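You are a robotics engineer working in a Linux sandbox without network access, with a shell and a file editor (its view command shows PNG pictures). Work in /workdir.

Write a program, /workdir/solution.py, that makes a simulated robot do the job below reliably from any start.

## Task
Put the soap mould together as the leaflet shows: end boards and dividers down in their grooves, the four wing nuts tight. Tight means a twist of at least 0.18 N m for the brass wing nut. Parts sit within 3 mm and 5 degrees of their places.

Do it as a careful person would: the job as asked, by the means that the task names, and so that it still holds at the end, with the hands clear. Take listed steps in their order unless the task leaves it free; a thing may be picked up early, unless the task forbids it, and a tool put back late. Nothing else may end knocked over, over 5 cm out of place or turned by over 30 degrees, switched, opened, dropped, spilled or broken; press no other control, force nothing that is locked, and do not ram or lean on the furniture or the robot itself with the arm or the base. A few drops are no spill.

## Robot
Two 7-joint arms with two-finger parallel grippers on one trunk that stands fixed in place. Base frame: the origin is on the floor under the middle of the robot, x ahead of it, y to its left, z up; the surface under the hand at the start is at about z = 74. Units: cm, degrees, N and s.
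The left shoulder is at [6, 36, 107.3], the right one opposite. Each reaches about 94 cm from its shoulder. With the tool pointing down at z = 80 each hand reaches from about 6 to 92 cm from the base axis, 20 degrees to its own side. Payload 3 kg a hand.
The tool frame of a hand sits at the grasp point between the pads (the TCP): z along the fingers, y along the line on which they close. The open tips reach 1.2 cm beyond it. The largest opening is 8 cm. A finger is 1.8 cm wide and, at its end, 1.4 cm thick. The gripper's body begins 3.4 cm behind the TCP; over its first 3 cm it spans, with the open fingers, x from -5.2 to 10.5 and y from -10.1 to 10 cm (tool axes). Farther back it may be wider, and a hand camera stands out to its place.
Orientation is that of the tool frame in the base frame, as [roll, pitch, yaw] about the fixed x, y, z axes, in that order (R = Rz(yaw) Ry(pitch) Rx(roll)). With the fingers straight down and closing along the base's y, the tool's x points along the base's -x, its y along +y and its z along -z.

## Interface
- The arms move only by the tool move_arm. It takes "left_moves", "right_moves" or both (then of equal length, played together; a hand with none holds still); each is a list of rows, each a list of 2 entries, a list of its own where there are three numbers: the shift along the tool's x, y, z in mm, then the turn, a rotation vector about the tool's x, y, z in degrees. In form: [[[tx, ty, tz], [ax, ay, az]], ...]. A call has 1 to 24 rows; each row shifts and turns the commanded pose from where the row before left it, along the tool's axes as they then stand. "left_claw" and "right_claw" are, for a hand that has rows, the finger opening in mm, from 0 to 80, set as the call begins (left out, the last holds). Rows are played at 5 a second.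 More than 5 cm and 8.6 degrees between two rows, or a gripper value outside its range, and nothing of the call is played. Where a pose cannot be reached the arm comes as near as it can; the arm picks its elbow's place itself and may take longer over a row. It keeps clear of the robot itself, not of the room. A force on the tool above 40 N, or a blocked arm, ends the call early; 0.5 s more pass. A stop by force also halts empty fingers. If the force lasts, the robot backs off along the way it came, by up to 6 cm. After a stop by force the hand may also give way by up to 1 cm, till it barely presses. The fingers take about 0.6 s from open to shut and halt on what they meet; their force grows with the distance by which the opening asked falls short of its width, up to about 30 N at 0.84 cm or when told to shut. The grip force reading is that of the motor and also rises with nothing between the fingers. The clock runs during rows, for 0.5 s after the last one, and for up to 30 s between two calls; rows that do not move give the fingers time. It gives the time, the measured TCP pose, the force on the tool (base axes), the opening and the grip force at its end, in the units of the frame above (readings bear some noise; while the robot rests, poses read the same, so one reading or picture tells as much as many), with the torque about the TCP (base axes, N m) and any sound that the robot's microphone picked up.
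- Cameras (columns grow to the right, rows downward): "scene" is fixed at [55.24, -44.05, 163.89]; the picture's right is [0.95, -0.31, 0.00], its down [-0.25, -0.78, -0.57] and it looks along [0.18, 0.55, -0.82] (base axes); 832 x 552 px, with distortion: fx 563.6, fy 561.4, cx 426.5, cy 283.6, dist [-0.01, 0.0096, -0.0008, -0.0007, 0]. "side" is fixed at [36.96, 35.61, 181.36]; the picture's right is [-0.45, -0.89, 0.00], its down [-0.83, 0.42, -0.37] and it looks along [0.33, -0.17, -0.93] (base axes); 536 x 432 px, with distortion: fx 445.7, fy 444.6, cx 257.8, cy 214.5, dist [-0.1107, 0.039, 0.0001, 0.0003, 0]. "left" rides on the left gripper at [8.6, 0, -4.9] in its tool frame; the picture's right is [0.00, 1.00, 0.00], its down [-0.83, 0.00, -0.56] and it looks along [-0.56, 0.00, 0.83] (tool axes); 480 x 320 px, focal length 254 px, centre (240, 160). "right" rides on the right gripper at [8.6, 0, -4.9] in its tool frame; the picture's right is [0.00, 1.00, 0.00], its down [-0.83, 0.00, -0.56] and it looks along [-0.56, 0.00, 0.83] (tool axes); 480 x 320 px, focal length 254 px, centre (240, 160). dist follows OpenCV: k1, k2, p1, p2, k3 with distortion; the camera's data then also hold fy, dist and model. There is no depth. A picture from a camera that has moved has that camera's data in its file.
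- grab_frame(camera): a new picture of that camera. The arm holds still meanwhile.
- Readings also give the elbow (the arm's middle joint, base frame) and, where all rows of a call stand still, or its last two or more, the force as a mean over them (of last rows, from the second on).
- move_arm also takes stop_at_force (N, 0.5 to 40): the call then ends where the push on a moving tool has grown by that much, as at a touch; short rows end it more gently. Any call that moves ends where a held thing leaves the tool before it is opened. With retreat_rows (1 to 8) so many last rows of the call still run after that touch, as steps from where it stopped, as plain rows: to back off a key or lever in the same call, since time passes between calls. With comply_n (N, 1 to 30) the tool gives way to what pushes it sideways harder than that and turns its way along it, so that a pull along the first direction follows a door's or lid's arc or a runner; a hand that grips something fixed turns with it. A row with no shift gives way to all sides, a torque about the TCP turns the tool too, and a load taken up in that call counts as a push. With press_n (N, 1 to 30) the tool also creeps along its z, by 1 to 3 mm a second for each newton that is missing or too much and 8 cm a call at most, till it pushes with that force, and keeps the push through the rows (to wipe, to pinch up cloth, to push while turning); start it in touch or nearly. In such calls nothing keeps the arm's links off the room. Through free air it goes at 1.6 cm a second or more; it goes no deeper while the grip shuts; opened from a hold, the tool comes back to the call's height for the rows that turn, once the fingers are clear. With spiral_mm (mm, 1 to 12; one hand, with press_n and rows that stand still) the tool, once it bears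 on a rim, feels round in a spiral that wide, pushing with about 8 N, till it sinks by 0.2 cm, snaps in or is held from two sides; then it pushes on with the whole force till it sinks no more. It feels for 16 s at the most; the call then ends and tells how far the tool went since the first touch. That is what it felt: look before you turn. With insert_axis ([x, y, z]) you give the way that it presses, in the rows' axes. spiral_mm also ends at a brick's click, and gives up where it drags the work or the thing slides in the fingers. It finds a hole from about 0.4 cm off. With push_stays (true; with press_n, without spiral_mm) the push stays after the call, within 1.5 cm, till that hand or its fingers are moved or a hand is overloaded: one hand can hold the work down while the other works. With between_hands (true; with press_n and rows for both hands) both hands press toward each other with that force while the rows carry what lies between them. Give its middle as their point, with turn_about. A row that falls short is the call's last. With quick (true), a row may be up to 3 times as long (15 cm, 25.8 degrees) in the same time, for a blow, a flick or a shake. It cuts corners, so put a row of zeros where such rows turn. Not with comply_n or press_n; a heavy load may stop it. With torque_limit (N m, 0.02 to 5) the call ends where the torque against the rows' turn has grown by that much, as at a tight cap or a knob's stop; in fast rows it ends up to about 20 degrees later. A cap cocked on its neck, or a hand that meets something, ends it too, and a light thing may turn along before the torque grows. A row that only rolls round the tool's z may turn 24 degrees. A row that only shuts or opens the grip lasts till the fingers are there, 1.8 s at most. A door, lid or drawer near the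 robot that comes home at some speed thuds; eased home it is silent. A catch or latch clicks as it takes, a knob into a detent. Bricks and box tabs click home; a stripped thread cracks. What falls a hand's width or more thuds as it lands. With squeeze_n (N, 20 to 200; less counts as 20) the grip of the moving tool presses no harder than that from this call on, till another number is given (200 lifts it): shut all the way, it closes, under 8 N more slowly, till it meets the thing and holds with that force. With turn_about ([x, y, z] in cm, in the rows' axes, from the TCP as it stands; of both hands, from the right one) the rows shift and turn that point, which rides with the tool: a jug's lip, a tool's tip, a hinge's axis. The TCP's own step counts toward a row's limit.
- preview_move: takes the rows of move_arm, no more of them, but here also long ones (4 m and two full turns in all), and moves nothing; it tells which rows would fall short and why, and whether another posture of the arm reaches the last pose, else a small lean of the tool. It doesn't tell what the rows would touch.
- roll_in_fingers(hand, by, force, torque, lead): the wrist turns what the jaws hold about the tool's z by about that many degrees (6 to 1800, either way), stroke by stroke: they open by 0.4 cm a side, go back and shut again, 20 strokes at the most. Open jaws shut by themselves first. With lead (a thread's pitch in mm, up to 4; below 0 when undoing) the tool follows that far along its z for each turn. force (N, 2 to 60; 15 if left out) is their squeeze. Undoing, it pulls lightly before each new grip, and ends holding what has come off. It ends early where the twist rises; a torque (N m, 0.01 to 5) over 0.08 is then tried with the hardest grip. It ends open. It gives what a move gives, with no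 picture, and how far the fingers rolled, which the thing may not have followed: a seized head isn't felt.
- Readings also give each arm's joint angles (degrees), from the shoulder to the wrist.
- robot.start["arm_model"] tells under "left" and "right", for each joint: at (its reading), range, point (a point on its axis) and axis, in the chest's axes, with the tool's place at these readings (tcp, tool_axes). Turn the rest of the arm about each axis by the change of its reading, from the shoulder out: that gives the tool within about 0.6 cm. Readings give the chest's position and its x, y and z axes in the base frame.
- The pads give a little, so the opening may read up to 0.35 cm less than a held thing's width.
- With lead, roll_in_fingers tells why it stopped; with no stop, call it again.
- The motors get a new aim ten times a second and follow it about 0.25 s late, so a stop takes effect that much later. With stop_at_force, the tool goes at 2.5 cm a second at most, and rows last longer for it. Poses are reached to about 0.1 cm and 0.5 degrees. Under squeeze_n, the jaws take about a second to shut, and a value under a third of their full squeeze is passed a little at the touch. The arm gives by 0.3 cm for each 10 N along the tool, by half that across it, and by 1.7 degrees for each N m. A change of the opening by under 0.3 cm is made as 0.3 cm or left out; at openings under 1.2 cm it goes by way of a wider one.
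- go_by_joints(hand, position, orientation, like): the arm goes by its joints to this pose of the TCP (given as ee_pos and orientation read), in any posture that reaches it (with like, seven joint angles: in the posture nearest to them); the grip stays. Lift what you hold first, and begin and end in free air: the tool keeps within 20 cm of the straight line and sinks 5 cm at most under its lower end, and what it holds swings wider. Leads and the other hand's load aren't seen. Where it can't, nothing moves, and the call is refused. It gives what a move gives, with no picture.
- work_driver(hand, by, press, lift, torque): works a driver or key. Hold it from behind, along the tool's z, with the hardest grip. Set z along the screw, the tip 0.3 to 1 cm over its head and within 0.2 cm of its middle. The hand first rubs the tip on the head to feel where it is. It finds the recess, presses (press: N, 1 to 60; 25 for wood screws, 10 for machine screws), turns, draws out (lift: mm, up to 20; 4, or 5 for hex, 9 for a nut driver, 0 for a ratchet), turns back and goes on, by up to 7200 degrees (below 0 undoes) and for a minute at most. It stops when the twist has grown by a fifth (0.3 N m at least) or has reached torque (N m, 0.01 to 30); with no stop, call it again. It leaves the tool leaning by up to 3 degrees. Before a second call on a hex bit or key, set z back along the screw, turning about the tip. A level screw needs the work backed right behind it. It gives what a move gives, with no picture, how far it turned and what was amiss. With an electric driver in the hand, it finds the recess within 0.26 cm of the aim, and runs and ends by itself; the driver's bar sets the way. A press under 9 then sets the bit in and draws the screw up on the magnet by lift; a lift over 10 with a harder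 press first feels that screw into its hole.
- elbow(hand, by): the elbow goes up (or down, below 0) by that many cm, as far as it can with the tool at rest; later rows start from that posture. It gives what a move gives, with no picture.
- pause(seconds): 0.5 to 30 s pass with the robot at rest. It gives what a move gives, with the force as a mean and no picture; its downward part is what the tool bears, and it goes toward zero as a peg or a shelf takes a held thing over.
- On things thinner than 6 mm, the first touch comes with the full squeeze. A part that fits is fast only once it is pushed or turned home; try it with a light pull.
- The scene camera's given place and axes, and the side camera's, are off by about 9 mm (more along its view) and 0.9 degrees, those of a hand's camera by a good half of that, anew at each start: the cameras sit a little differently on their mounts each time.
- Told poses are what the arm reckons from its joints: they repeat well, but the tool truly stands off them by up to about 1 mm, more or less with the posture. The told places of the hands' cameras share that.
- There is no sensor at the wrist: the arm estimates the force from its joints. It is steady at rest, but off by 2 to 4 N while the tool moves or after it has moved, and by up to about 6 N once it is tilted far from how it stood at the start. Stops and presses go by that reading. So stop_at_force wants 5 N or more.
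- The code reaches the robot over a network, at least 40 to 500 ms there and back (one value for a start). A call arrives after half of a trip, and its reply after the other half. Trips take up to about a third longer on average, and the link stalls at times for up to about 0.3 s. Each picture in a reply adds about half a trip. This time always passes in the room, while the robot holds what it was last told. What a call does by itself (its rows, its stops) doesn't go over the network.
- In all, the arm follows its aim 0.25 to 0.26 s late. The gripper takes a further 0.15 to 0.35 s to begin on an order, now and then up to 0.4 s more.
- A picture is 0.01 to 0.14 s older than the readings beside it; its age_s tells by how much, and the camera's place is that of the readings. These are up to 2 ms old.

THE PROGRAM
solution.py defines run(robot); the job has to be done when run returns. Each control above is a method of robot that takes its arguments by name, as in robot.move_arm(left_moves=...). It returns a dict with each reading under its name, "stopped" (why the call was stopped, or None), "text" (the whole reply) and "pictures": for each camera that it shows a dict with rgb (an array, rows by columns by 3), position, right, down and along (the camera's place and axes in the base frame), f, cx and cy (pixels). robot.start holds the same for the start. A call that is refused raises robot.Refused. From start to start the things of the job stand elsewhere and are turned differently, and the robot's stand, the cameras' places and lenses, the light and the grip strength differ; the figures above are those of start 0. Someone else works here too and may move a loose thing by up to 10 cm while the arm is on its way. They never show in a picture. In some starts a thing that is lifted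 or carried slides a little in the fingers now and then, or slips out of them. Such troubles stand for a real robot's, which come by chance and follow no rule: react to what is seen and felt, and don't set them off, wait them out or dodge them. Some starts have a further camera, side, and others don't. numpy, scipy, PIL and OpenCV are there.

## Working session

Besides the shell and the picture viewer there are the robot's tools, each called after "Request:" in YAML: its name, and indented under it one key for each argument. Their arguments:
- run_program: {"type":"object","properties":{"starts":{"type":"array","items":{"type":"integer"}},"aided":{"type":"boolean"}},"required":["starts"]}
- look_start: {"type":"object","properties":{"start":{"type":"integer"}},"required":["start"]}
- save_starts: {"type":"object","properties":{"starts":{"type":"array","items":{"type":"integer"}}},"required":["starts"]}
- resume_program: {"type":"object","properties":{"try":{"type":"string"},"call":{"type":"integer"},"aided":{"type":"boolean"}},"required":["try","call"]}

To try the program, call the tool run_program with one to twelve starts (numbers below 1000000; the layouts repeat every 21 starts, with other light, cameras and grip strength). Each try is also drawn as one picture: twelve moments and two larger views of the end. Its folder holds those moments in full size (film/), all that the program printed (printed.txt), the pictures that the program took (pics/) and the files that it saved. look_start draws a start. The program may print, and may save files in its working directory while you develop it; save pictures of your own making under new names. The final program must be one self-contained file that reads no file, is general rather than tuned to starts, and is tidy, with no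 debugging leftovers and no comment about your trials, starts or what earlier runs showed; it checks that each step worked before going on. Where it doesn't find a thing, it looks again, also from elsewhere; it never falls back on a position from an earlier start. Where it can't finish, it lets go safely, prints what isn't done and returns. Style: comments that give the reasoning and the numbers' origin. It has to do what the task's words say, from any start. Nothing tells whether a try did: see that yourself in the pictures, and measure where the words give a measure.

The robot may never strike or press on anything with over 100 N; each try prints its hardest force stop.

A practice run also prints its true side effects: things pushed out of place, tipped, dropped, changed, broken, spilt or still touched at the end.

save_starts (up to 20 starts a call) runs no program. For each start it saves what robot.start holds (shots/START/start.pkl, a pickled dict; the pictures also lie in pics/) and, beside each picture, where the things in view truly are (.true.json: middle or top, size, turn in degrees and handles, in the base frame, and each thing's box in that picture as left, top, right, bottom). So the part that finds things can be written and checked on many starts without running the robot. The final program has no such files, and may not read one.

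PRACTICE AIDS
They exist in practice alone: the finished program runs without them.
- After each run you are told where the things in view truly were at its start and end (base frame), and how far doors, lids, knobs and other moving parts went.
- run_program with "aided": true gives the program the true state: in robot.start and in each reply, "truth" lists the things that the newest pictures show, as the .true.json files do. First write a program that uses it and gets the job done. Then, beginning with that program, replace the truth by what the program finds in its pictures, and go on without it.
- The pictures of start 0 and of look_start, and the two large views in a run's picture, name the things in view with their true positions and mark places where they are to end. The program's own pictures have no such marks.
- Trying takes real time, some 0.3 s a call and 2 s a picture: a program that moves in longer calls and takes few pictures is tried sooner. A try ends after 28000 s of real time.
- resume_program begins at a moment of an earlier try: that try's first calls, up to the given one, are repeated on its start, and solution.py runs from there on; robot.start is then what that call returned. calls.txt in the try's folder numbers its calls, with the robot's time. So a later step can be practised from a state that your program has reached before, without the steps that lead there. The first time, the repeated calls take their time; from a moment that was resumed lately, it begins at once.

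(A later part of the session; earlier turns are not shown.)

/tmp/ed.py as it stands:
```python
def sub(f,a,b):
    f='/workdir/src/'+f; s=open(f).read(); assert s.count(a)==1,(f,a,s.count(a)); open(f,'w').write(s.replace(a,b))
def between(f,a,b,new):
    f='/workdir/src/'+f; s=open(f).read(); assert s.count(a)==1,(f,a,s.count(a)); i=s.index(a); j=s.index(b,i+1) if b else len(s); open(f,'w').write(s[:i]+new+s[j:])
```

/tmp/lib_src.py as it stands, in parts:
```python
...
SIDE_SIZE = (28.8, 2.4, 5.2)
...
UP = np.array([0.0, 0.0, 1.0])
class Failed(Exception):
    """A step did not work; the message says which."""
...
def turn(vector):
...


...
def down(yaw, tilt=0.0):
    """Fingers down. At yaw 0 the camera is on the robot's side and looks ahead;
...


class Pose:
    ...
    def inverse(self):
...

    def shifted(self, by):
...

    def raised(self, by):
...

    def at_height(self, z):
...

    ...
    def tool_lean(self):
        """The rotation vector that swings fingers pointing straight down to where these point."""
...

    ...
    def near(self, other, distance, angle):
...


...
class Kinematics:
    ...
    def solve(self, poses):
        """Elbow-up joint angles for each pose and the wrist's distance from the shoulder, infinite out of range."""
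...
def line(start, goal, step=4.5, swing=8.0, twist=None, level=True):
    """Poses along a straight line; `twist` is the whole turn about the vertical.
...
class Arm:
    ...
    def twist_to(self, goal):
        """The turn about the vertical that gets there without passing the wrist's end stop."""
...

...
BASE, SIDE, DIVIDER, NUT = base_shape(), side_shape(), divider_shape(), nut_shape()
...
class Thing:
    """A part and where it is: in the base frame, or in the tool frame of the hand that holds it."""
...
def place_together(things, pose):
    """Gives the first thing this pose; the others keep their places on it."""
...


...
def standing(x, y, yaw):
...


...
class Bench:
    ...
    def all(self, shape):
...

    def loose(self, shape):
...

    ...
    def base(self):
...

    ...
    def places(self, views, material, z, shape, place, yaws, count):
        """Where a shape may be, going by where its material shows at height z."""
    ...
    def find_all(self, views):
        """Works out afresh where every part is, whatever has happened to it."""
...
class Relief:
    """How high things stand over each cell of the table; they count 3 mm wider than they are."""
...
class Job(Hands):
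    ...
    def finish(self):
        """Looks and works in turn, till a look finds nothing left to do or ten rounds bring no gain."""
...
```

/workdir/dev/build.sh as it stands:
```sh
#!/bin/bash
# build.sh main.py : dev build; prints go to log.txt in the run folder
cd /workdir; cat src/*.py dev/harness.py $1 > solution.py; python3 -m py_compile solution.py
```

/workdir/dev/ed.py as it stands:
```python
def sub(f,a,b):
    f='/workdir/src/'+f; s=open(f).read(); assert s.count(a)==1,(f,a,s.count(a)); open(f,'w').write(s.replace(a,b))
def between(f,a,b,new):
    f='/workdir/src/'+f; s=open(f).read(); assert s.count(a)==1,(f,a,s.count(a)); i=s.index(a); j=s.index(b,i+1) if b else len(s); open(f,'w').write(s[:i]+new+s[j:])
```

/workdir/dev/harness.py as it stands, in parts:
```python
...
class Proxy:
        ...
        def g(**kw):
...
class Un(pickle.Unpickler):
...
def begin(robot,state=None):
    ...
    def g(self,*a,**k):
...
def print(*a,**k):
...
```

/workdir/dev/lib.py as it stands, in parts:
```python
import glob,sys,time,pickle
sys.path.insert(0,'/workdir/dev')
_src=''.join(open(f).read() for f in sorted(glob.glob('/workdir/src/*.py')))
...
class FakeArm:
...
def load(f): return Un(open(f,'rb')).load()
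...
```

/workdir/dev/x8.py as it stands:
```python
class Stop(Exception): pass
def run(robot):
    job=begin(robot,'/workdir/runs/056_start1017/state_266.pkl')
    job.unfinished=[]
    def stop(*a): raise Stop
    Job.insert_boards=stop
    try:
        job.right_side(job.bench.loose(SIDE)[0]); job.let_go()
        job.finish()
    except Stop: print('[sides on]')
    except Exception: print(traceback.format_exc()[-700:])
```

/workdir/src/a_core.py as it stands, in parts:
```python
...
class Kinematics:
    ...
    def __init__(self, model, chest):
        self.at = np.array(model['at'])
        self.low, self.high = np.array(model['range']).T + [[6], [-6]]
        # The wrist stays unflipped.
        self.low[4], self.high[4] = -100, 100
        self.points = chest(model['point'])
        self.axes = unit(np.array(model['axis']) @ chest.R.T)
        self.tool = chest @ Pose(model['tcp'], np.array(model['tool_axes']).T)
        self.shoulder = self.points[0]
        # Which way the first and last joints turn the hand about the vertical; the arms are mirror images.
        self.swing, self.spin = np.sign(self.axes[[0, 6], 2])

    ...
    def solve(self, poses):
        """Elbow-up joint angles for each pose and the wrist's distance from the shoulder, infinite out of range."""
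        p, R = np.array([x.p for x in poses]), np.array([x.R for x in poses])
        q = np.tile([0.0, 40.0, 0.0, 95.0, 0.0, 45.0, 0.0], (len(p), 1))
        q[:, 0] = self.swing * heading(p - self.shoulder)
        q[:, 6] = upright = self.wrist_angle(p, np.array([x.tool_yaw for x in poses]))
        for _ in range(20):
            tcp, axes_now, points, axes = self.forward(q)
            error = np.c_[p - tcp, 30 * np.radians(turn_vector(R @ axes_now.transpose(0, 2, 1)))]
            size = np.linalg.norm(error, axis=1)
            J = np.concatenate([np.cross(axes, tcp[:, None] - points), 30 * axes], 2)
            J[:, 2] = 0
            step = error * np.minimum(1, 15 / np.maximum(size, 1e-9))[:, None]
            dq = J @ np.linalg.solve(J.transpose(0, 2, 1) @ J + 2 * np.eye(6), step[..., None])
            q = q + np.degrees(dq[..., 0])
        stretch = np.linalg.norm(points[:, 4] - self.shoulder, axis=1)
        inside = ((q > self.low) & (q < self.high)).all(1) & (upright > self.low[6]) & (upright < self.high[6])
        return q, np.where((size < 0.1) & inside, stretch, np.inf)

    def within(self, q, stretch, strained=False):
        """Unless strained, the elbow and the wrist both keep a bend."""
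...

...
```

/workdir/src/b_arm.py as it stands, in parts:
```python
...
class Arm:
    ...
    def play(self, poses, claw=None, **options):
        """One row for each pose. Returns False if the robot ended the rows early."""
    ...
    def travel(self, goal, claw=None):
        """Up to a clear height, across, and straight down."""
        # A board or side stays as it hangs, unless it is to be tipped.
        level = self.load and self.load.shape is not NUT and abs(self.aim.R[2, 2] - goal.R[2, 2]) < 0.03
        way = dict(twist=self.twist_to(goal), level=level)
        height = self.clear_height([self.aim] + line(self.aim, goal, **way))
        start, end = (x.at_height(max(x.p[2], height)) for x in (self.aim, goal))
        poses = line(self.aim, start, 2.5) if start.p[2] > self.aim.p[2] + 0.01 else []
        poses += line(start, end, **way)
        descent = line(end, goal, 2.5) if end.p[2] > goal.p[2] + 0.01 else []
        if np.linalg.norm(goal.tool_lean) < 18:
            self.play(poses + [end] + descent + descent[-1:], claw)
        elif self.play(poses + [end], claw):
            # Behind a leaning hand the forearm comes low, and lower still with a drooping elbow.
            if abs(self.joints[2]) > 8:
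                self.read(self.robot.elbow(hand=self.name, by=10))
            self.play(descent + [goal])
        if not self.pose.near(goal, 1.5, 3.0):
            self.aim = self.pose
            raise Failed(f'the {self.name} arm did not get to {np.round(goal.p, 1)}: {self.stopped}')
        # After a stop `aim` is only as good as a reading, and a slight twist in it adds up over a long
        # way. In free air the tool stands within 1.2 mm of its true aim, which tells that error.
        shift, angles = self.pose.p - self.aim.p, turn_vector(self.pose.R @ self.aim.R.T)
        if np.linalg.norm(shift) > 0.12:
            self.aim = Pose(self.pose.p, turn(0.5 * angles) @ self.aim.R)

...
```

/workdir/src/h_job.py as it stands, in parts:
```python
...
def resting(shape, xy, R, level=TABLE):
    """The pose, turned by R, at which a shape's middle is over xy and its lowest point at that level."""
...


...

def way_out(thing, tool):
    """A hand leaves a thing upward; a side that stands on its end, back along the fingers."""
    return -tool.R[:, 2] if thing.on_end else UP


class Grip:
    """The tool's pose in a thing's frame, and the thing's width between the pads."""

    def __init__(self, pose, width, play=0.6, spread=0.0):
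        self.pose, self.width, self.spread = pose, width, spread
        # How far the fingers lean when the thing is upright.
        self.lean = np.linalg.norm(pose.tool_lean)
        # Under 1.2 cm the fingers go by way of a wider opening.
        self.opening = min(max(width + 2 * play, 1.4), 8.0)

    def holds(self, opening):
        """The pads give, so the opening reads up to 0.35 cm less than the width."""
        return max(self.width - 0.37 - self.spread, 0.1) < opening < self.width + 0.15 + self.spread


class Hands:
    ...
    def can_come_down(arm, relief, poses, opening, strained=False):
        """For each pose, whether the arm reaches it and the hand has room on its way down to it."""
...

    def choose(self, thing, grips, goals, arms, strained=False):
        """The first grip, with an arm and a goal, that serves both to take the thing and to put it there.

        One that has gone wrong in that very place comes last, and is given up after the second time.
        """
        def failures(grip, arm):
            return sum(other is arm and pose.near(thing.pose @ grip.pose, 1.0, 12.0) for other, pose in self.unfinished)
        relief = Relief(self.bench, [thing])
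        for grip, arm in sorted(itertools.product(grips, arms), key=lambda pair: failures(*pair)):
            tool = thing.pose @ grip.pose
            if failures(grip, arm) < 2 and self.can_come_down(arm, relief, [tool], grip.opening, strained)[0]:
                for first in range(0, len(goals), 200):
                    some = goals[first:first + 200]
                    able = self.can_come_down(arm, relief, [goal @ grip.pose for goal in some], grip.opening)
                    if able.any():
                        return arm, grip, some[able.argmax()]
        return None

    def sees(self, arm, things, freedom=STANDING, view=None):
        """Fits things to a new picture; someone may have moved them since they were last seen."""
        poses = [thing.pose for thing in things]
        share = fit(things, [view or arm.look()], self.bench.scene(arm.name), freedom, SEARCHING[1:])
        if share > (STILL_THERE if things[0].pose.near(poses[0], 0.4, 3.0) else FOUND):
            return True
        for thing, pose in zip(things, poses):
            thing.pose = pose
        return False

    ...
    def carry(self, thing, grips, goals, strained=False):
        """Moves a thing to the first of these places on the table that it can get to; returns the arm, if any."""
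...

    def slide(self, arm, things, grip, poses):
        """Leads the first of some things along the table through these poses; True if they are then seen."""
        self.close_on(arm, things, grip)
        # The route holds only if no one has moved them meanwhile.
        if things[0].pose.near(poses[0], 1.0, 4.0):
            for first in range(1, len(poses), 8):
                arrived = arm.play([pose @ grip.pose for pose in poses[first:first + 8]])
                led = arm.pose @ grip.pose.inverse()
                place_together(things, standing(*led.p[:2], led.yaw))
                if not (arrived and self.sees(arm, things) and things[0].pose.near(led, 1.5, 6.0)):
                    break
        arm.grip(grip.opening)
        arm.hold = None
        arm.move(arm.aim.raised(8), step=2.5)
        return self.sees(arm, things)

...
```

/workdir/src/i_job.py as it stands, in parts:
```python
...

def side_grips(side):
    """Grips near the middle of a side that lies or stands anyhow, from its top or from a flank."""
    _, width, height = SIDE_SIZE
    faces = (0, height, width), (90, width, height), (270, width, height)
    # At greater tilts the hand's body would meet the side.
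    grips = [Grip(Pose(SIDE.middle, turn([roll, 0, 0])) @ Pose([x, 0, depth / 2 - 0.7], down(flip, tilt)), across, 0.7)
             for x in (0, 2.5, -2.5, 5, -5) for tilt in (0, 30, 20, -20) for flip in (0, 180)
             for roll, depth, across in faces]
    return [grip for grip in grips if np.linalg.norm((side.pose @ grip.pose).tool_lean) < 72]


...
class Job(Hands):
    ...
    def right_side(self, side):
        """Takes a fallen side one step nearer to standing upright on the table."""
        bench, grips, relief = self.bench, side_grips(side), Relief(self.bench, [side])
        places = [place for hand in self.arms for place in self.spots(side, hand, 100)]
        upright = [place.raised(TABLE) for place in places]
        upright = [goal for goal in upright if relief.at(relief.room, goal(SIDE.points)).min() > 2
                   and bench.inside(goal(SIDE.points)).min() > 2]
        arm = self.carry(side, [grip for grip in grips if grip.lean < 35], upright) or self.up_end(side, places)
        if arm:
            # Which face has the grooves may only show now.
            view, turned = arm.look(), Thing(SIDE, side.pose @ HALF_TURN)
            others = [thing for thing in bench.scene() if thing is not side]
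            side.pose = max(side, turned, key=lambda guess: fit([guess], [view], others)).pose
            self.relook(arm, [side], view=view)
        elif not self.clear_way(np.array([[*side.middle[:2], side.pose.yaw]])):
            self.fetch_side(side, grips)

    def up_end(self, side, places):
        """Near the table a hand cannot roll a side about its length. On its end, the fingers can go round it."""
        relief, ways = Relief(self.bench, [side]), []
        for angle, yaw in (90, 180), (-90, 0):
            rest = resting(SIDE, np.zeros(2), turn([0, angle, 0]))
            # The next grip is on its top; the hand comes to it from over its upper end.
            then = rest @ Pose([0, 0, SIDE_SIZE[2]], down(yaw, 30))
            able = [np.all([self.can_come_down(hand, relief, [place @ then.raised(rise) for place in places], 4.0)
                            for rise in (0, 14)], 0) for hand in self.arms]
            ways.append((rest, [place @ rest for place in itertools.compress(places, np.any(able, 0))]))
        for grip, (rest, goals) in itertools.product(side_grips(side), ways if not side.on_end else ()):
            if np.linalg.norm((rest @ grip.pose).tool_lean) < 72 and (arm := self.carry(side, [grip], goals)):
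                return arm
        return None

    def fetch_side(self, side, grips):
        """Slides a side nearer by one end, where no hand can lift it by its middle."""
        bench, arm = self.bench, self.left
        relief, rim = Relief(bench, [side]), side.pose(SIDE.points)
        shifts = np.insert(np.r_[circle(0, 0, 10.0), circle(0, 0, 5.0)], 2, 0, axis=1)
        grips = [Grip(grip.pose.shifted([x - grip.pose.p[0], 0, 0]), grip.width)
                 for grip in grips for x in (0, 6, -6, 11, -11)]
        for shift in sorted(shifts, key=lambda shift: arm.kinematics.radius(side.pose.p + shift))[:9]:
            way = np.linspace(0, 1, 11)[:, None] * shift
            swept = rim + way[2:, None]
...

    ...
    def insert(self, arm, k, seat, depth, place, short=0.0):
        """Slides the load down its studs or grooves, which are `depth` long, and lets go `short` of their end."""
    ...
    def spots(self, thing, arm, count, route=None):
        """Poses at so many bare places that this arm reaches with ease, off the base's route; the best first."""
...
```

View /workdir/runs/057_start1017/film.png

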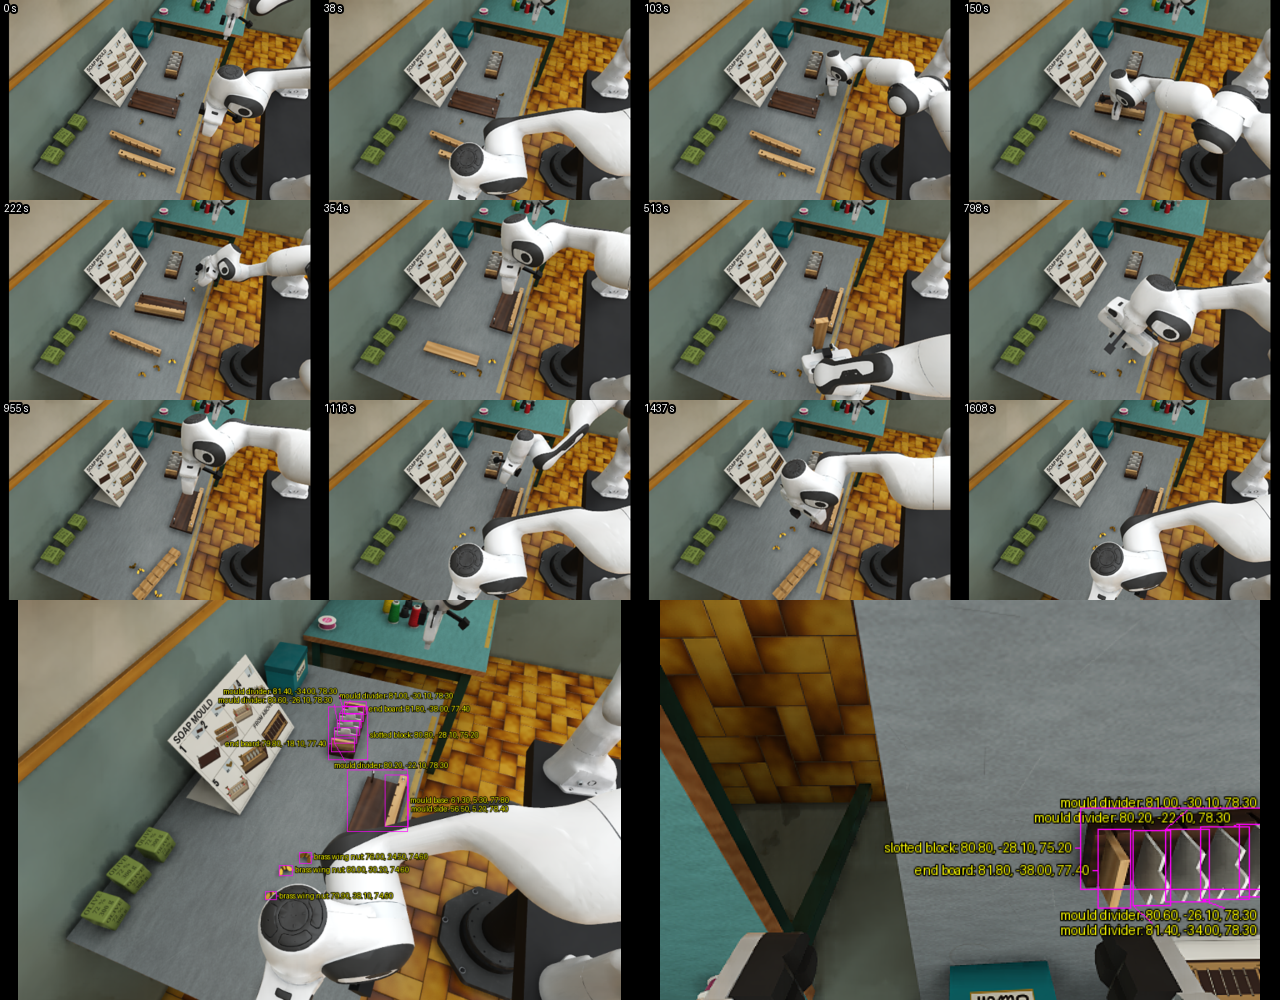

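```bash
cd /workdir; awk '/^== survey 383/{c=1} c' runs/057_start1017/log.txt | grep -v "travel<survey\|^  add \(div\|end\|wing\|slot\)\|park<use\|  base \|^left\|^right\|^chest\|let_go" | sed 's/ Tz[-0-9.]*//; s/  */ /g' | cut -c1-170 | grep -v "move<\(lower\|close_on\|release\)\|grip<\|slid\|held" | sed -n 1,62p
```

```text
== survey 383 t=707.4 [5]
 add side [56.58 5.24 78.39] [0.93]
 add side [ 54.42 -24.41 76.58] [0.13 0.12]
 add side [59.93 30.17 88.41] [0.81 0.95 0.81 0.95 0.81 0.95 0.8 0.95 0.95 0.81 0.95 0.81 0.95 0.81 0.96 0.81]
survey 423 took 20.0 [('base', None, [61.3, 5.3, 77.9]), ('side', 1, [56.6, 5.2, 78.4]), ('slotted block', None, [80.8, -28.0, 75.2]), ('end board', None, [81.8, -38.0, 7
== mount_sides 423 t=765.9 []
== right_side 423 t=765.9 ['side']
== move_nut 423 t=765.9 ['wing nut']
== move_nut 423 t=765.9 ['wing nut']
== take 423 t=765.9 ['left', 'wing nut']
425 t799.6 l travel<close_on n30 p[ 64.14 45.84 107.07] e[-0.05 -0.01 0.05] F[ 1. -0.8 -0.6] o4.76 q[-34,-2,26,129,-30,30,-125]
427 t803.6 l travel<close_on n12 p[64.1 45.89 81.62] e[-0.09 0.04 0.01] F[ 0.8 -0.6 -0.2] o4.76 q[-29,30,17,122,-91,20,-70]
 fit wing nut share 0.98 [63.2 44.98 75.03] r[ 61.4 -29.24 -45.03] d[ 0.02 -0.02 0.02] [ 0. -0. -0.71]
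== survey 437 t=817.1 [-5]
 add side [56.58 5.23 78.39] [0.94]
 add side [59.91 30.16 88.41] [0.96 0.96 0.83 0.82 0.95 0.84 0.97 0.72 0.83 0.83 0.96 0.97 0.63 0.64 0.83 0.97]
survey 477 took 19.4 [('base', None, [61.3, 5.4, 77.9]), ('side', 1, [56.6, 5.2, 78.4]), ('slotted block', None, [80.8, -28.0, 75.2]), ('end board', None, [81.7, -38.0, 7
== mount_sides 477 t=874.4 []
== right_side 477 t=874.4 ['side']
== move_nut 477 t=874.4 ['wing nut']
== fetch_side 477 t=874.4 ['side']
478 t905.2 l travel<close_on n22 p[ 57.05 35.17 110.49] e[-0.01 0.08 0.02] F[ 0.6 -0.2 -3.3] o6.39 q[-28,-13,13,138,74,63,-118]
480 t908.5 l travel<close_on n9 p[57.08 35.15 91.45] e[0.02 0.06 0.03] F[ 0.6 0.2 -2.3] o6.39 q[-26,11,13,139,86,54,-144]
 fit side share 1.00 [62.21 31.37 88.42] r[ 110.34 29.92 -110.15] d[ 0.05 -0.09 -0. ] [-0. -0. 0.32]
 fit side share 0.17 [59.96 33.24 73.99] r[-0. 0. 44.96] d[ 1.77 1.73 -0.01] [ 0. 0. -6.53]
 fit side share 0.00 [58.19 31.51 74. ] r[-0. 0. 51.49] d[0. 0. 0.] [0. 0. 0.]
Looking again: the side did not follow the hand.
== survey 491 t=920.0 [0]
 add side [56.56 5.23 78.4 ] [0.93]
 add side [64.13 46.01 76.67] [0.11 0.09]
 add side [64.36 46.25 76.04] [0.84 0.55 0.84 0.84 0.55 0.83 0.83 0.84 0.83 0.84 0.56 0.55 0.84 0.84 0.84 0.55]
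survey 531 took 18.5 [('base', None, [61.3, 5.3, 77.9]), ('side', 1, [56.6, 5.2, 78.4]), ('slotted block', None, [80.8, -28.1, 75.2]), ('end board', None, [81.8, -38.0, 7
== mount_sides 531 t=978.7 []
== right_side 531 t=978.7 ['side']
== move_nut 531 t=978.7 ['wing nut']
== take 531 t=978.7 ['left', 'wing nut']
532 t1005.9 l travel<close_on n15 p[61.06 54.91 81.25] e[-0.06 0.03 -0.08] F[ 0.1 0.5 -2.6] o3.68 q[-15,30,-4,120,3,31,-32]
 fit wing nut share 1.00 [61.29 55.89 74.82] r[ 93.47 -17.06 2.52] d[ 0.01 0.02 -0.01] [0. 0. 0.8]
542 t1028.7 l travel<put_down n34 p[76.02 24.08 77.31] e[ 0.02 0.1 -0.02] F[ 1.1 -0.4 -0.9] o1.66 q[-12,56,28,84,-32,48,-164]
 fit wing nut share 0.95 [75.7 23.68 75.01] r[ 65.62 -8.47 -13.05] d[-0.1 0.04 -0.01] [-0. -0. -2.72]
 fit wing nut share 0.61 [75.54 23.89 74.75] r[ 39.8 120.39 115.49] d[-0.24 0.34 -0.03] [ -0. -0. -12.58]
 fit wing nut share 0.62 [75.47 23.54 74.77] r[ 7.42 119.05 105.3 ] d[-0.31 -0.02 0. ] [-0. 0. -7.13]
 fit wing nut share 0.35 [76.1 24.64 76.05] r[ 0. -0. -0.89] d[ 0.1 0.06 -0. ] [ 0. -0. 11.11]
 fit wing nut share 0.29 [76.11 24.26 73.99] r[ 0. 0. 177.73] d[ 0.11 -0.32 -0.01] [0. 0. 9.73]
== right_side 548 t=1034.2 ['side']
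== move_nut 548 t=1034.2 ['wing nut']
== take 548 t=1034.2 ['left', 'wing nut']
550 t1046.6 l travel<close_on n25 p[72.59 48.63 81.28] e[-0.04 0.11 -0.05] F[ 0.5 -0.7 -0.9] o4.76 q[-14,42,4,96,-4,42,-55]
 fit wing nut share 0.97 [73.64 47.41 74.77] r[ 55.28 -105.66 -105.23] d[ 0.03 -0.04 -0.03] [ 0. -0. 0.53]
556 t1056.3 l travel<put_down n16 p[79.73 30.24 77.33] e[ 0.02 -0.07 -0. ] F[ 0. -0.1 -1.8] o3.7 q[1,57,5,75,-6,48,-38]
 fit wing nut share 0.85 [80.72 29.53 75.05] r[62.3 26.27 40.46] d[-0.21 -0.01 0.02] [-0. -0. -2.27]
 fit wing nut share 0.82 [80.7 29.48 74.78] r[ 28.25 -108.36 -91.75] d[-0.3 -0. 0.01] [-0. -0. -6.78]
 fit wing nut share 0.81 [80.77 29.55 74.78] r[ 60. -100.36 -101.38] d[-0.23 0.07 0.01] [0. 0. 1.75]
 fit wing nut share 0.55 [79.76 30.49 76.07] r[ 0. 0. 46.51] d[-0.46 0.3 0.02] [-0. 0. -1.49]
 fit wing nut share 0.25 [79.45 30.96 74. ] r[ -0. -0. -136.82] d[-0.76 0.78 -0. ] [ 0. 0. -4.82]
== right_side 562 t=1061.6 ['side']
== move_nut 562 t=1061.6 ['wing nut']
== take 562 t=1061.6 ['left', 'wing nut']
563 t1070.0 l travel<close_on n10 p[77.64 47.19 81.41] e[-0.03 -0. 0.08] F[ 1.2 -0.2 -0.2] o4.81 q[-12,50,3,82,-3,48,-46]
 fit wing nut share 1.00 [76.69 47.97 75.02] r[ 34.25 -72.94 -112.31] d[ 0.04 -0.05 0.02] [-0. -0. -0.44]
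570 t1083.3 l travel<put_down n30 p[79.9 38.32 77.37] e[ 0.04 -0.05 0.04] F[ 0.1 -0.8 -1.1] o3.75 q[12,59,-20,74,22,50,99]
 fit wing nut share 1.00 [80.28 37.29 75.03] r[65.25 11.88 18.29] d[-0.12 -0.01 0. ] [ 0. -0. -3.37]
```

```bash
cd /workdir; python3 - <<'E'
import sys; sys.path.insert(0,'/workdir/dev')
from ed import *
sub('h_job.py',"""                place_together(things, standing(*led.p[:2], led.yaw))
""","""                place_together(things, Pose([*led.p[:2], first.p[2]], turn([0, 0, led.yaw - first.yaw]) @ first.R))
""")
sub('h_job.py',"""        if things[0].pose.near(poses[0], 1.0, 4.0):
            for first in range(1, len(poses), 8):
                arrived = arm.play([pose @ grip.pose for pose in poses[first:first + 8]])
""","""        first = poses[0]
        if things[0].pose.near(first, 1.0, 4.0):
            for k in range(1, len(poses), 8):
                arrived = arm.play([pose @ grip.pose for pose in poses[k:k + 8]])
""")
sub('h_job.py',"""def way_out(thing, tool):
    \"\"\"A hand leaves a thing upward; a side that stands on its end, back along the fingers.\"\"\"
    return -tool.R[:, 2] if thing.on_end else UP
""","""def way_out(thing, tool):
    \"\"\"A hand leaves a thing upward; a side that stands on its end, back along the fingers.\"\"\"
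    return -tool.R[:, 2] if thing.on_end else UP


def way_in(thing, tool):
    \"\"\"The poses that a hand has to come down to for a grip; to a side on its end it comes from over its top.\"\"\"
    return [tool] + [tool.shifted(6 * way_out(thing, tool)).raised(rise) for rise in (0, 12) if thing.on_end]
""")
sub('h_job.py',"""            tool = thing.pose @ grip.pose
            if failures(grip, arm) < 2 and self.can_come_down(arm, relief, [tool], grip.opening, strained)[0]:
""","""            way = way_in(thing, thing.pose @ grip.pose)
            if failures(grip, arm) < 2 and self.can_come_down(arm, relief, way, grip.opening, strained).all():
""")
sub('b_arm.py',"elif self.play(poses + [end], claw):","elif self.play(poses + [end], claw) and self.pose.near(end, 1.5, 3.0):")
between('i_job.py',"    def up_end(self, side, places):","    def fetch_side(self, side, grips):",'''    def up_end(self, side, places):
        """Near the table a hand cannot roll a side about its length. On its end, the fingers can go round it."""
        relief, ways = Relief(self.bench, [side]), []
        for angle, yaw in (90, 180), (-90, 0):
            rest = Thing(SIDE, resting(SIDE, np.zeros(2), turn([0, angle, 0])))
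            # The next grip is the one on its top.
            way = way_in(rest, rest.pose @ Pose([0, 0, SIDE_SIZE[2] - 0.7], down(yaw, 30)))
            able = [np.all([self.can_come_down(hand, relief, [place @ pose for place in places], 4.0)
                            for pose in way], 0) for hand in self.arms]
            ways.append((rest.pose, [place @ rest.pose for place in itertools.compress(places, np.any(able, 0))]))
        for grip, (rest, goals) in itertools.product(side_grips(side), ways):
            if np.linalg.norm((rest @ grip.pose).tool_lean) < 72 and (arm := self.carry(side, [grip], goals)):
                return arm
        return None

''')
sub('i_job.py',"""    grips = [Grip(Pose(SIDE.middle, turn([roll, 0, 0])) @ Pose([x, 0, depth / 2 - 0.7], down(flip, tilt)), across, 0.7)
             for x in (0, 2.5, -2.5, 5, -5) for tilt in (0, 30, 20, -20) for flip in (0, 180)
             for roll, depth, across in faces]
""","""    grips = [Grip(Pose(SIDE.middle, turn([roll, 0, 0])) @ Pose([x, 0, size / 2 - depth], down(flip, tilt)), across)
             for depth in (0.7, 0.0) for x in (0, 2.5, -2.5, 5, -5) for tilt in (0, 30, 20, -20) for flip in (0, 180)
             for roll, size, across in faces]
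""")
E
cat > /tmp/t1.py <<'E'
import io,contextlib
class D2(Dry):
    def take(s,arm,thing,grip):
        t=thing.pose@grip.pose; q,st=arm.kinematics.solve(way_in(thing,t))
        print('  take',arm.name,grip.pose.p,grip.width,'lean',t.tool_lean[:2].round(),q[0].round(),st.round()); s.th=thing; s.g=grip; arm.look=lambda:None
    def put_down(s,arm,goal):
        q,st=arm.kinematics.solve([goal@s.g.pose]); print('  put',goal(SIDE.middle),'lean',(goal@s.g.pose).tool_lean[:2].round(),q[0].round(),st.round()); s.th.pose=goal
    def relook(s,*a,**k): pass
    def clear_way(s,*a): print('  clear_way'); return False
    def fetch_side(s,*a): print('  fetch')
import lib; lib.fit=lambda *a:0
cases=[('050_start1015',93),('050_start1017',219),('050_start1015',187),('056_start1017',266),('057_start1017',329),('057_start1017',617)]
f='/tmp/fallen_benches.pkl'
for r,n in cases:
    lib.fit=fit
    views,b=load(f'/workdir/runs/{r}/survey_{n}.pkl')
    with contextlib.redirect_stdout(io.StringIO()): b.find_all(views)
    lib.fit=lambda *a:0
    j=D2(b)
    side=[x for x in b.loose(SIDE) if x.pose.lean>6][0]; print(r,side.middle,side.pose.R[2].round(2))
    for _ in range(3):
        if side.pose.lean>6: t0=time.time(); j.right_side(side); print('  ',round(time.time()-t0,1))
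E
dev/py < /tmp/t1.py 2>&1 | cut -c1-200
```

```text
050_start1015 [77.215 39.583 75.15 ] [ 0. -1. -0.]
  take left [ 2.5   -0.5    2.601] 5.2 lean [ 0. 20.] [-3. 63.  0. 64. -1. 74. -2.] [68.]
  put [62.  34.  88.4] lean [-35.  61.] [  -8.   67.    0.   53.   26.  126. -156.] [70.]
   6.4
  take left [0.    0.    4.501] 2.4 lean [-52. -30.] [ -12.   20.    0.  131.   89.   56. -145.] [45. 43. 43.]
  put [62.    34.    76.601] lean [ 26. -15.] [  4.  31.   0. 124. -69.  29. -53.] [48.]
   0.3
050_start1017 [80.775 42.098 75.196] [ 0. -1.  0.]
  take left [ 0.    -0.5    2.601] 5.2 lean [  1. -20.] [  -5.   55.    0.   89.    1.   16. -182.] [62.]
  put [ 64.  -30.   88.4] lean [ -0. -70.] [ 56.  70.   0.  50. -87.  51. 113.] [70.]
   6.5
  take left [0.    0.    4.501] 2.4 lean [-60.   0.] [  44.   62.    0.   60.   81.   39. -106.] [69. 66. 65.]
  put [72.    32.    76.601] lean [ 0. 30.] [ 3. 63.  0. 59.  2. 88.  3.] [69.]
   0.3
050_start1015 [77.21  39.591 75.142] [-0.   -1.    0.01]
  take left [ 2.5   -0.5    2.601] 5.2 lean [  0. -20.] [  -3.   53.    0.   93.    2.   14. -185.] [60.]
  put [60.  42.  88.4] lean [-35.  61.] [ -14.   65.    0.   55.   19.  128. -162.] [70.]
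   6.1
  take left [0.    0.    4.501] 2.4 lean [-52. -30.] [ -23.   20.    0.  130.   80.   61. -145.] [45. 44. 44.]
  put [72.    34.    76.601] lean [ 15. -26.] [ -1.  41.   0. 108. -74.  15. -81.] [55.]
   0.3
056_start1017 [78.846 33.677 75.187] [ 0. -1.  0.]
  take left [ 0.    -0.5    2.601] 5.2 lean [  1. -20.] [   1.   52.    0.   95.   -7.   13. -168.] [60.]
  put [ 64.  -30.   88.4] lean [ -0. -70.] [ 56.  70.   0.  50. -87.  51. 113.] [70.]
   6.4
  take left [0.    0.    4.501] 2.4 lean [-60.   0.] [  44.   62.    0.   60.   81.   39. -106.] [69. 66. 65.]
  put [72.    32.    76.601] lean [ 0. 30.] [ 3. 63.  0. 59.  2. 88.  3.] [69.]
   0.3
057_start1017 [59.913 30.164 88.414] [ 1. -0.  0.]
  take left [ 0.    -0.5    2.601] 5.2 lean [-52. -30.] [  -6.   17.    0.  135.   95.   53. -147.] [43. 40. 40.]
  put [62.  32.  88.4] lean [ 0. 60.] [   3.   62.    0.   53.    3.  125. -177.] [70.]
   7.2
  take right [0.    0.    4.501] 2.4 lean [60. -0.] [  46.   62.    0.   61.   82.   37. -106.] [69. 66. 65.]
  put [ 66.    -22.     76.601] lean [-26.  15.] [ 18.  48.   0.  89. -21.  68. -29.] [62.]
   0.4
057_start1017 [64.373 46.259 76.059] [ 0.   -0.93  0.36]
  take left [ 0.    -1.2    2.601] 5.2 lean [-22.  29.] [-14.  53.   0.  81.  14.  80.  55.] [64.]
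  put [60.  32.  88.4] lean [ 0. 60.] [   3.   58.    0.   61.    3.  122. -177.] [69.]
   7.2
  take right [0.    0.    4.501] 2.4 lean [60. -0.] [  47.   59.    0.   66.   86.   36. -110.] [68. 64. 64.]
  put [ 66.    -22.     76.601] lean [-26.  15.] [ 18.  48.   0.  89. -21.  68. -29.] [62.]
   0.3
```

```bash
cd /workdir; python3 - <<'E'
import sys; sys.path.insert(0,'/workdir/dev')
from ed import *
sub('a_core.py',"""        # The wrist stays unflipped.
        self.low[4], self.high[4] = -100, 100
""","")
sub('a_core.py',"""        return q, np.where((size < 0.1) & inside, stretch, np.inf)
""","""        # The wrist stays unflipped; only when it is well bent does it come round farther smoothly.
        inside &= np.abs(q[:, 4]) < np.where(q[:, 5] > 35, 135, 100)
        return q, np.where((size < 0.1) & inside, stretch, np.inf)
""")
E
dev/py <<'E'
k=FakeArm('left').kinematics
for r in (55,62,68,75):
  for tilt in (-60,70):
    row=[]
    for b in range(-150,181,30):
        # fingers point at bearing b
        R=down(b+(0 if tilt<0 else 180),tilt); p=Pose([6+r,36,88.4],R)
        q,s=k.solve([p]); ok=k.within(q,s)[0]
        row.append(f'{b}:'+(f'{q[0,4]:.0f},{q[0,5]:.0f},{q[0,6]:.0f},{s[0]:.0f}' if ok else '-'))
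    print(r,tilt,' '.join(row))
E
```

```text
55 -60 -150:20,113,-161,66 -120:39,95,-149,60 -90:60,75,-144,52 -60:88,56,-145,45 -30:128,39,-155,41 0:- 30:- 60:- 90:- 120:- 150:- 180:0,121,-180,69
55 70 -150:24,125,22,69 -120:43,104,31,62 -90:64,84,33,53 -60:- -30:- 0:- 30:-133,53,-18,40 60:-93,66,-29,45 90:-64,84,-33,53 120:-42,104,-31,62 150:-24,125,-22,69 180:-
62 -60 -150:- -120:40,102,-142,66 -90:59,77,-138,58 -60:86,55,-139,51 -30:125,36,-149,48 0:- 30:- 60:- 90:- 120:- 150:- 180:-
62 70 -150:- -120:46,112,39,68 -90:64,86,39,59 -60:- -30:- 0:- 30:-131,48,-23,46 60:-92,65,-35,51 90:-64,86,-39,59 120:-46,112,-39,68 150:- 180:-
68 -60 -150:- -120:- -90:59,80,-132,63 -60:84,55,-133,56 -30:- 0:- 30:- 60:- 90:- 120:- 150:- 180:-
68 70 -150:- -120:- -90:65,88,46,64 -60:- -30:- 0:- 30:-129,45,-27,52 60:-91,64,-40,56 90:-65,88,-46,64 120:- 150:- 180:-
75 -60 -150:- -120:- -90:58,86,-122,69 -60:80,55,-125,62 -30:- 0:- 30:- 60:- 90:- 120:- 150:- 180:-
75 70 -150:- -120:- -90:65,92,57,70 -60:- -30:- 0:- 30:-125,40,-35,58 60:-89,63,-48,62 90:-65,92,-58,70 120:- 150:- 180:-
```

```bash
cd /workdir; python3 - <<'E'
import sys; sys.path.insert(0,'/workdir/dev')
from ed import *
between('h_job.py',"def way_in(thing, tool):","class Grip:","")
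between('h_job.py',"    def choose(self, thing","    def sees(self",'''    def can_grip(self, arm, relief, shape, poses, grip, strained=False):
        """For each of these poses of a part, whether the arm can take or leave it there by this grip."""
        tools = [pose @ grip.pose for pose in poses]
        able = self.can_come_down(arm, relief, tools, grip.opening, strained)
        # To a side on its end the hand comes from over its top, 6 cm off.
        for rise in (0, 12) if poses and Thing(shape, poses[0]).on_end else ():
            beside = [tool.shifted(rise * UP - 6 * tool.R[:, 2]) for tool in itertools.compress(tools, able)]
            able[able] = self.can_come_down(arm, relief, beside, grip.opening)
        return able

    def choose(self, thing, grips, goals, arms, strained=False):
        """The first grip, with an arm and a goal, that serves both to take the thing and to put it there.

        One that has gone wrong in that very place comes last, and is given up after the second time.
        """
        def failures(grip, arm):
            return sum(other is arm and pose.near(thing.pose @ grip.pose, 1.0, 12.0) for other, pose in self.unfinished)
        relief = Relief(self.bench, [thing])
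        for grip, arm in sorted(itertools.product(grips, arms), key=lambda pair: failures(*pair)):
            if failures(grip, arm) < 2 and self.can_grip(arm, relief, thing.shape, [thing.pose], grip, strained)[0]:
                for first in range(0, len(goals), 200):
                    able = self.can_grip(arm, relief, thing.shape, goals[first:first + 200], grip)
                    if able.any():
                        return arm, grip, goals[first + able.argmax()]
        return None

''')
between('i_job.py',"    def up_end(self, side, places):","    def fetch_side(self, side, grips):",'''    def up_end(self, side, places):
        """Near the table a hand cannot roll a side about its length. On its end, the fingers can go round it."""
        relief, ways = Relief(self.bench, [side]), []
        for angle in 90, -90:
            rest = resting(SIDE, np.zeros(2), turn([0, angle, 0]))
            goals = [place @ rest for place in places]
            # The next grip has to be one on its top.
            tops = [grip for grip in side_grips(rest) if grip.lean < 35][:2]
            able = [self.can_grip(arm, relief, SIDE, goals, grip) for arm in self.arms for grip in tops]
            ways.append((rest, list(itertools.compress(goals, np.any(able, 0)))))
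        for grip, (rest, goals) in itertools.product(side_grips(side.pose), ways):
            if np.linalg.norm((rest @ grip.pose).tool_lean) < 72 and (arm := self.carry(side, [grip], goals)):
                return arm
        return None

''')
sub('i_job.py',"""def side_grips(side):
    \"\"\"Grips near the middle of a side that lies or stands anyhow,""","""def side_grips(pose):
    \"\"\"Grips near the middle of a side that lies or stands like this,""")
sub('i_job.py',"np.linalg.norm((side.pose @ grip.pose).tool_lean) < 72]","np.linalg.norm((pose @ grip.pose).tool_lean) < 72]")
sub('i_job.py',"self.bench, side_grips(side), Relief","self.bench, side_grips(side.pose), Relief")
sub('i_job.py',"""        places = [place for hand in self.arms for place in self.spots(side, hand, 100)]
""","""        places = [place for hand in self.arms for place in self.spots(side, hand, 300)]
        places.sort(key=lambda place: np.linalg.norm(place.p - side.middle))
""")
sub('i_job.py',"upright) or self.up_end(side, places)","upright) or self.up_end(side, places[:900])")
E
sed -i 's/way_in(thing,t)/[t]/' /tmp/t1.py; dev/py < /tmp/t1.py 2>&1 | cut -c1-200
```

```text
050_start1015 [77.215 39.583 75.15 ] [ 0. -1. -0.]
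  take left [ 2.5   -0.5    2.601] 5.2 lean [ 0. 20.] [-3. 63.  0. 64. -1. 74. -2.] [68.]
  put [64.  38.  88.4] lean [-61.  35.] [ -17.   56.    0.   74.   42.  108. -147.] [66.]
   3.0
  take left [0.    0.    4.501] 2.4 lean [-35. -61.] [ -12.   18.    0.  137.  128.   53. -160.] [42.]
  put [64.    38.    76.601] lean [ 17. -10.] [ -2.  32.   0. 122. -50.  22. -76.] [49.]
   0.4
050_start1017 [80.775 42.098 75.196] [ 0. -1.  0.]
  take left [ 0.    -0.5    2.601] 5.2 lean [  1. -20.] [-5. 55.  0. 89.  1. 16. -2.] [62.]
  put [80.  42.  88.4] lean [ 61. -35.] [  6.  44.   0.  93. -93.  59. -46.] [60.]
   2.8
  take left [0.    0.    4.501] 2.4 lean [-30. -52.] [  -9.   37.    0.  102.  108.   35. -134.] [57.]
  put [80.    42.    76.601] lean [ 15. -26.] [  -7.   51.    0.   93.  -53.   14. -108.] [60.]
   0.4
050_start1015 [77.21  39.591 75.142] [-0.   -1.    0.01]
  take left [-2.5   -0.5    2.601] 5.2 lean [ 1. 20.] [  -3.   63.    0.   64.   -2.   74. -182.] [68.]
  put [78.  40.  88.4] lean [ 61. -35.] [  8.  45.   0.  96. -94.  61. -42.] [59.]
   3.2
  take left [0.    0.    4.501] 2.4 lean [-35. -61.] [ -10.   35.    0.  109.  122.   45. -148.] [54.]
  put [78.    40.    76.601] lean [ -0. -20.] [  -3.   47.    0.   99.    4.   13. -187.] [58.]
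   0.3
056_start1017 [78.846 33.677 75.187] [ 0. -1.  0.]
  take left [ 0.    -0.5    2.601] 5.2 lean [  1. -20.] [ 1. 52.  0. 95. -7. 13. 12.] [60.]
  put [78.  34.  88.4] lean [ 35. -61.] [   7.   36.    0.  107. -125.   43.  -32.] [55.]
   2.7
  take left [0.    0.    4.501] 2.4 lean [-52. -30.] [  -9.   39.    0.   98.   82.   55. -130.] [58.]
  put [78.    34.    76.601] lean [-26.  15.] [-5. 66.  0. 55. 25. 78. 46.] [70.]
   0.3
057_start1017 [59.913 30.164 88.414] [ 1. -0.  0.]
  take left [0.    0.5   2.601] 5.2 lean [61. 35.] [ 21.  48.   0.  84. -38. 108. -29.] [63.]
  put [62.  30.  88.4] lean [-70.   0.] [-13.  33.   0. 113.  68.  80.  34.] [53.]
   3.8
  take right [0.    0.    4.501] 2.4 lean [  0. -60.] [ 57.  63.   0.  59. -77.  48. 108.] [69.]
  put [ 68.    -18.     76.601] lean [-26.  15.] [ 21.  53.   0.  78. -19.  74. -29.] [65.]
   0.5
057_start1017 [64.373 46.259 76.059] [ 0.   -0.93  0.36]
  take left [ 0.    -1.2    2.601] 5.2 lean [35.  7.] [ -2.  41.   0. 107. -48.  51. -80.] [55.]
  put [64.  34.  88.4] lean [-52.  30.] [ -13.   46.    0.   85.   40.   97. -146.] [63.]
   3.3
  take left [0.    0.    4.501] 2.4 lean [-35. -61.] [  -7.   18.    0.  138.  134.   51. -162.] [41.]
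  put [66.    36.    76.601] lean [ 17. -10.] [  0.  34.   0. 118. -46.  24. -78.] [51.]
   0.4
```

```bash
cd /workdir; cat > dev/x10.py <<'E'
class Stop(Exception): pass
def run(robot):
    # recovery test: lets go of a side somewhere on its way
    job=begin(robot); rng=np.random.default_rng(int(abs(robot.start['left_ee_pos'][0])*1000))
    def stop(*a): raise Stop
    Job.insert_boards=stop
    ins=Job.insert; n=[int(rng.integers(2))]
    def insert(self,arm,k,seat,depth,place,short=0.0):
        n[0]-=1
        if n[0]!=-1: return ins(self,arm,k,seat,depth,place,short)
        end=self.bench.base.pose@seat.raised(depth+2.2)@arm.load.pose.inverse()
        top=arm.aim.at_height(end.p[2]); path=line(arm.aim,top,2.5); nl=len(path); path+=line(top,end,twist=arm.twist_to(end))
        cut=int(rng.integers(nl-1,len(path)))
        arm.play(path[:cut]); at=arm.pose.p; arm.play(path[cut:cut+3]+[path[cut:cut+3][-1]]*2,claw=3.6)
        print('! drop',cut,nl,len(path),at); raise Failed('test drop')
    Job.insert=insert
    try: job.finish()
    except Stop: print('[sides on]')
    except Exception: print(traceback.format_exc()[-700:])
E
dev/build.sh dev/x10.py
```

```text
(no output)
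```

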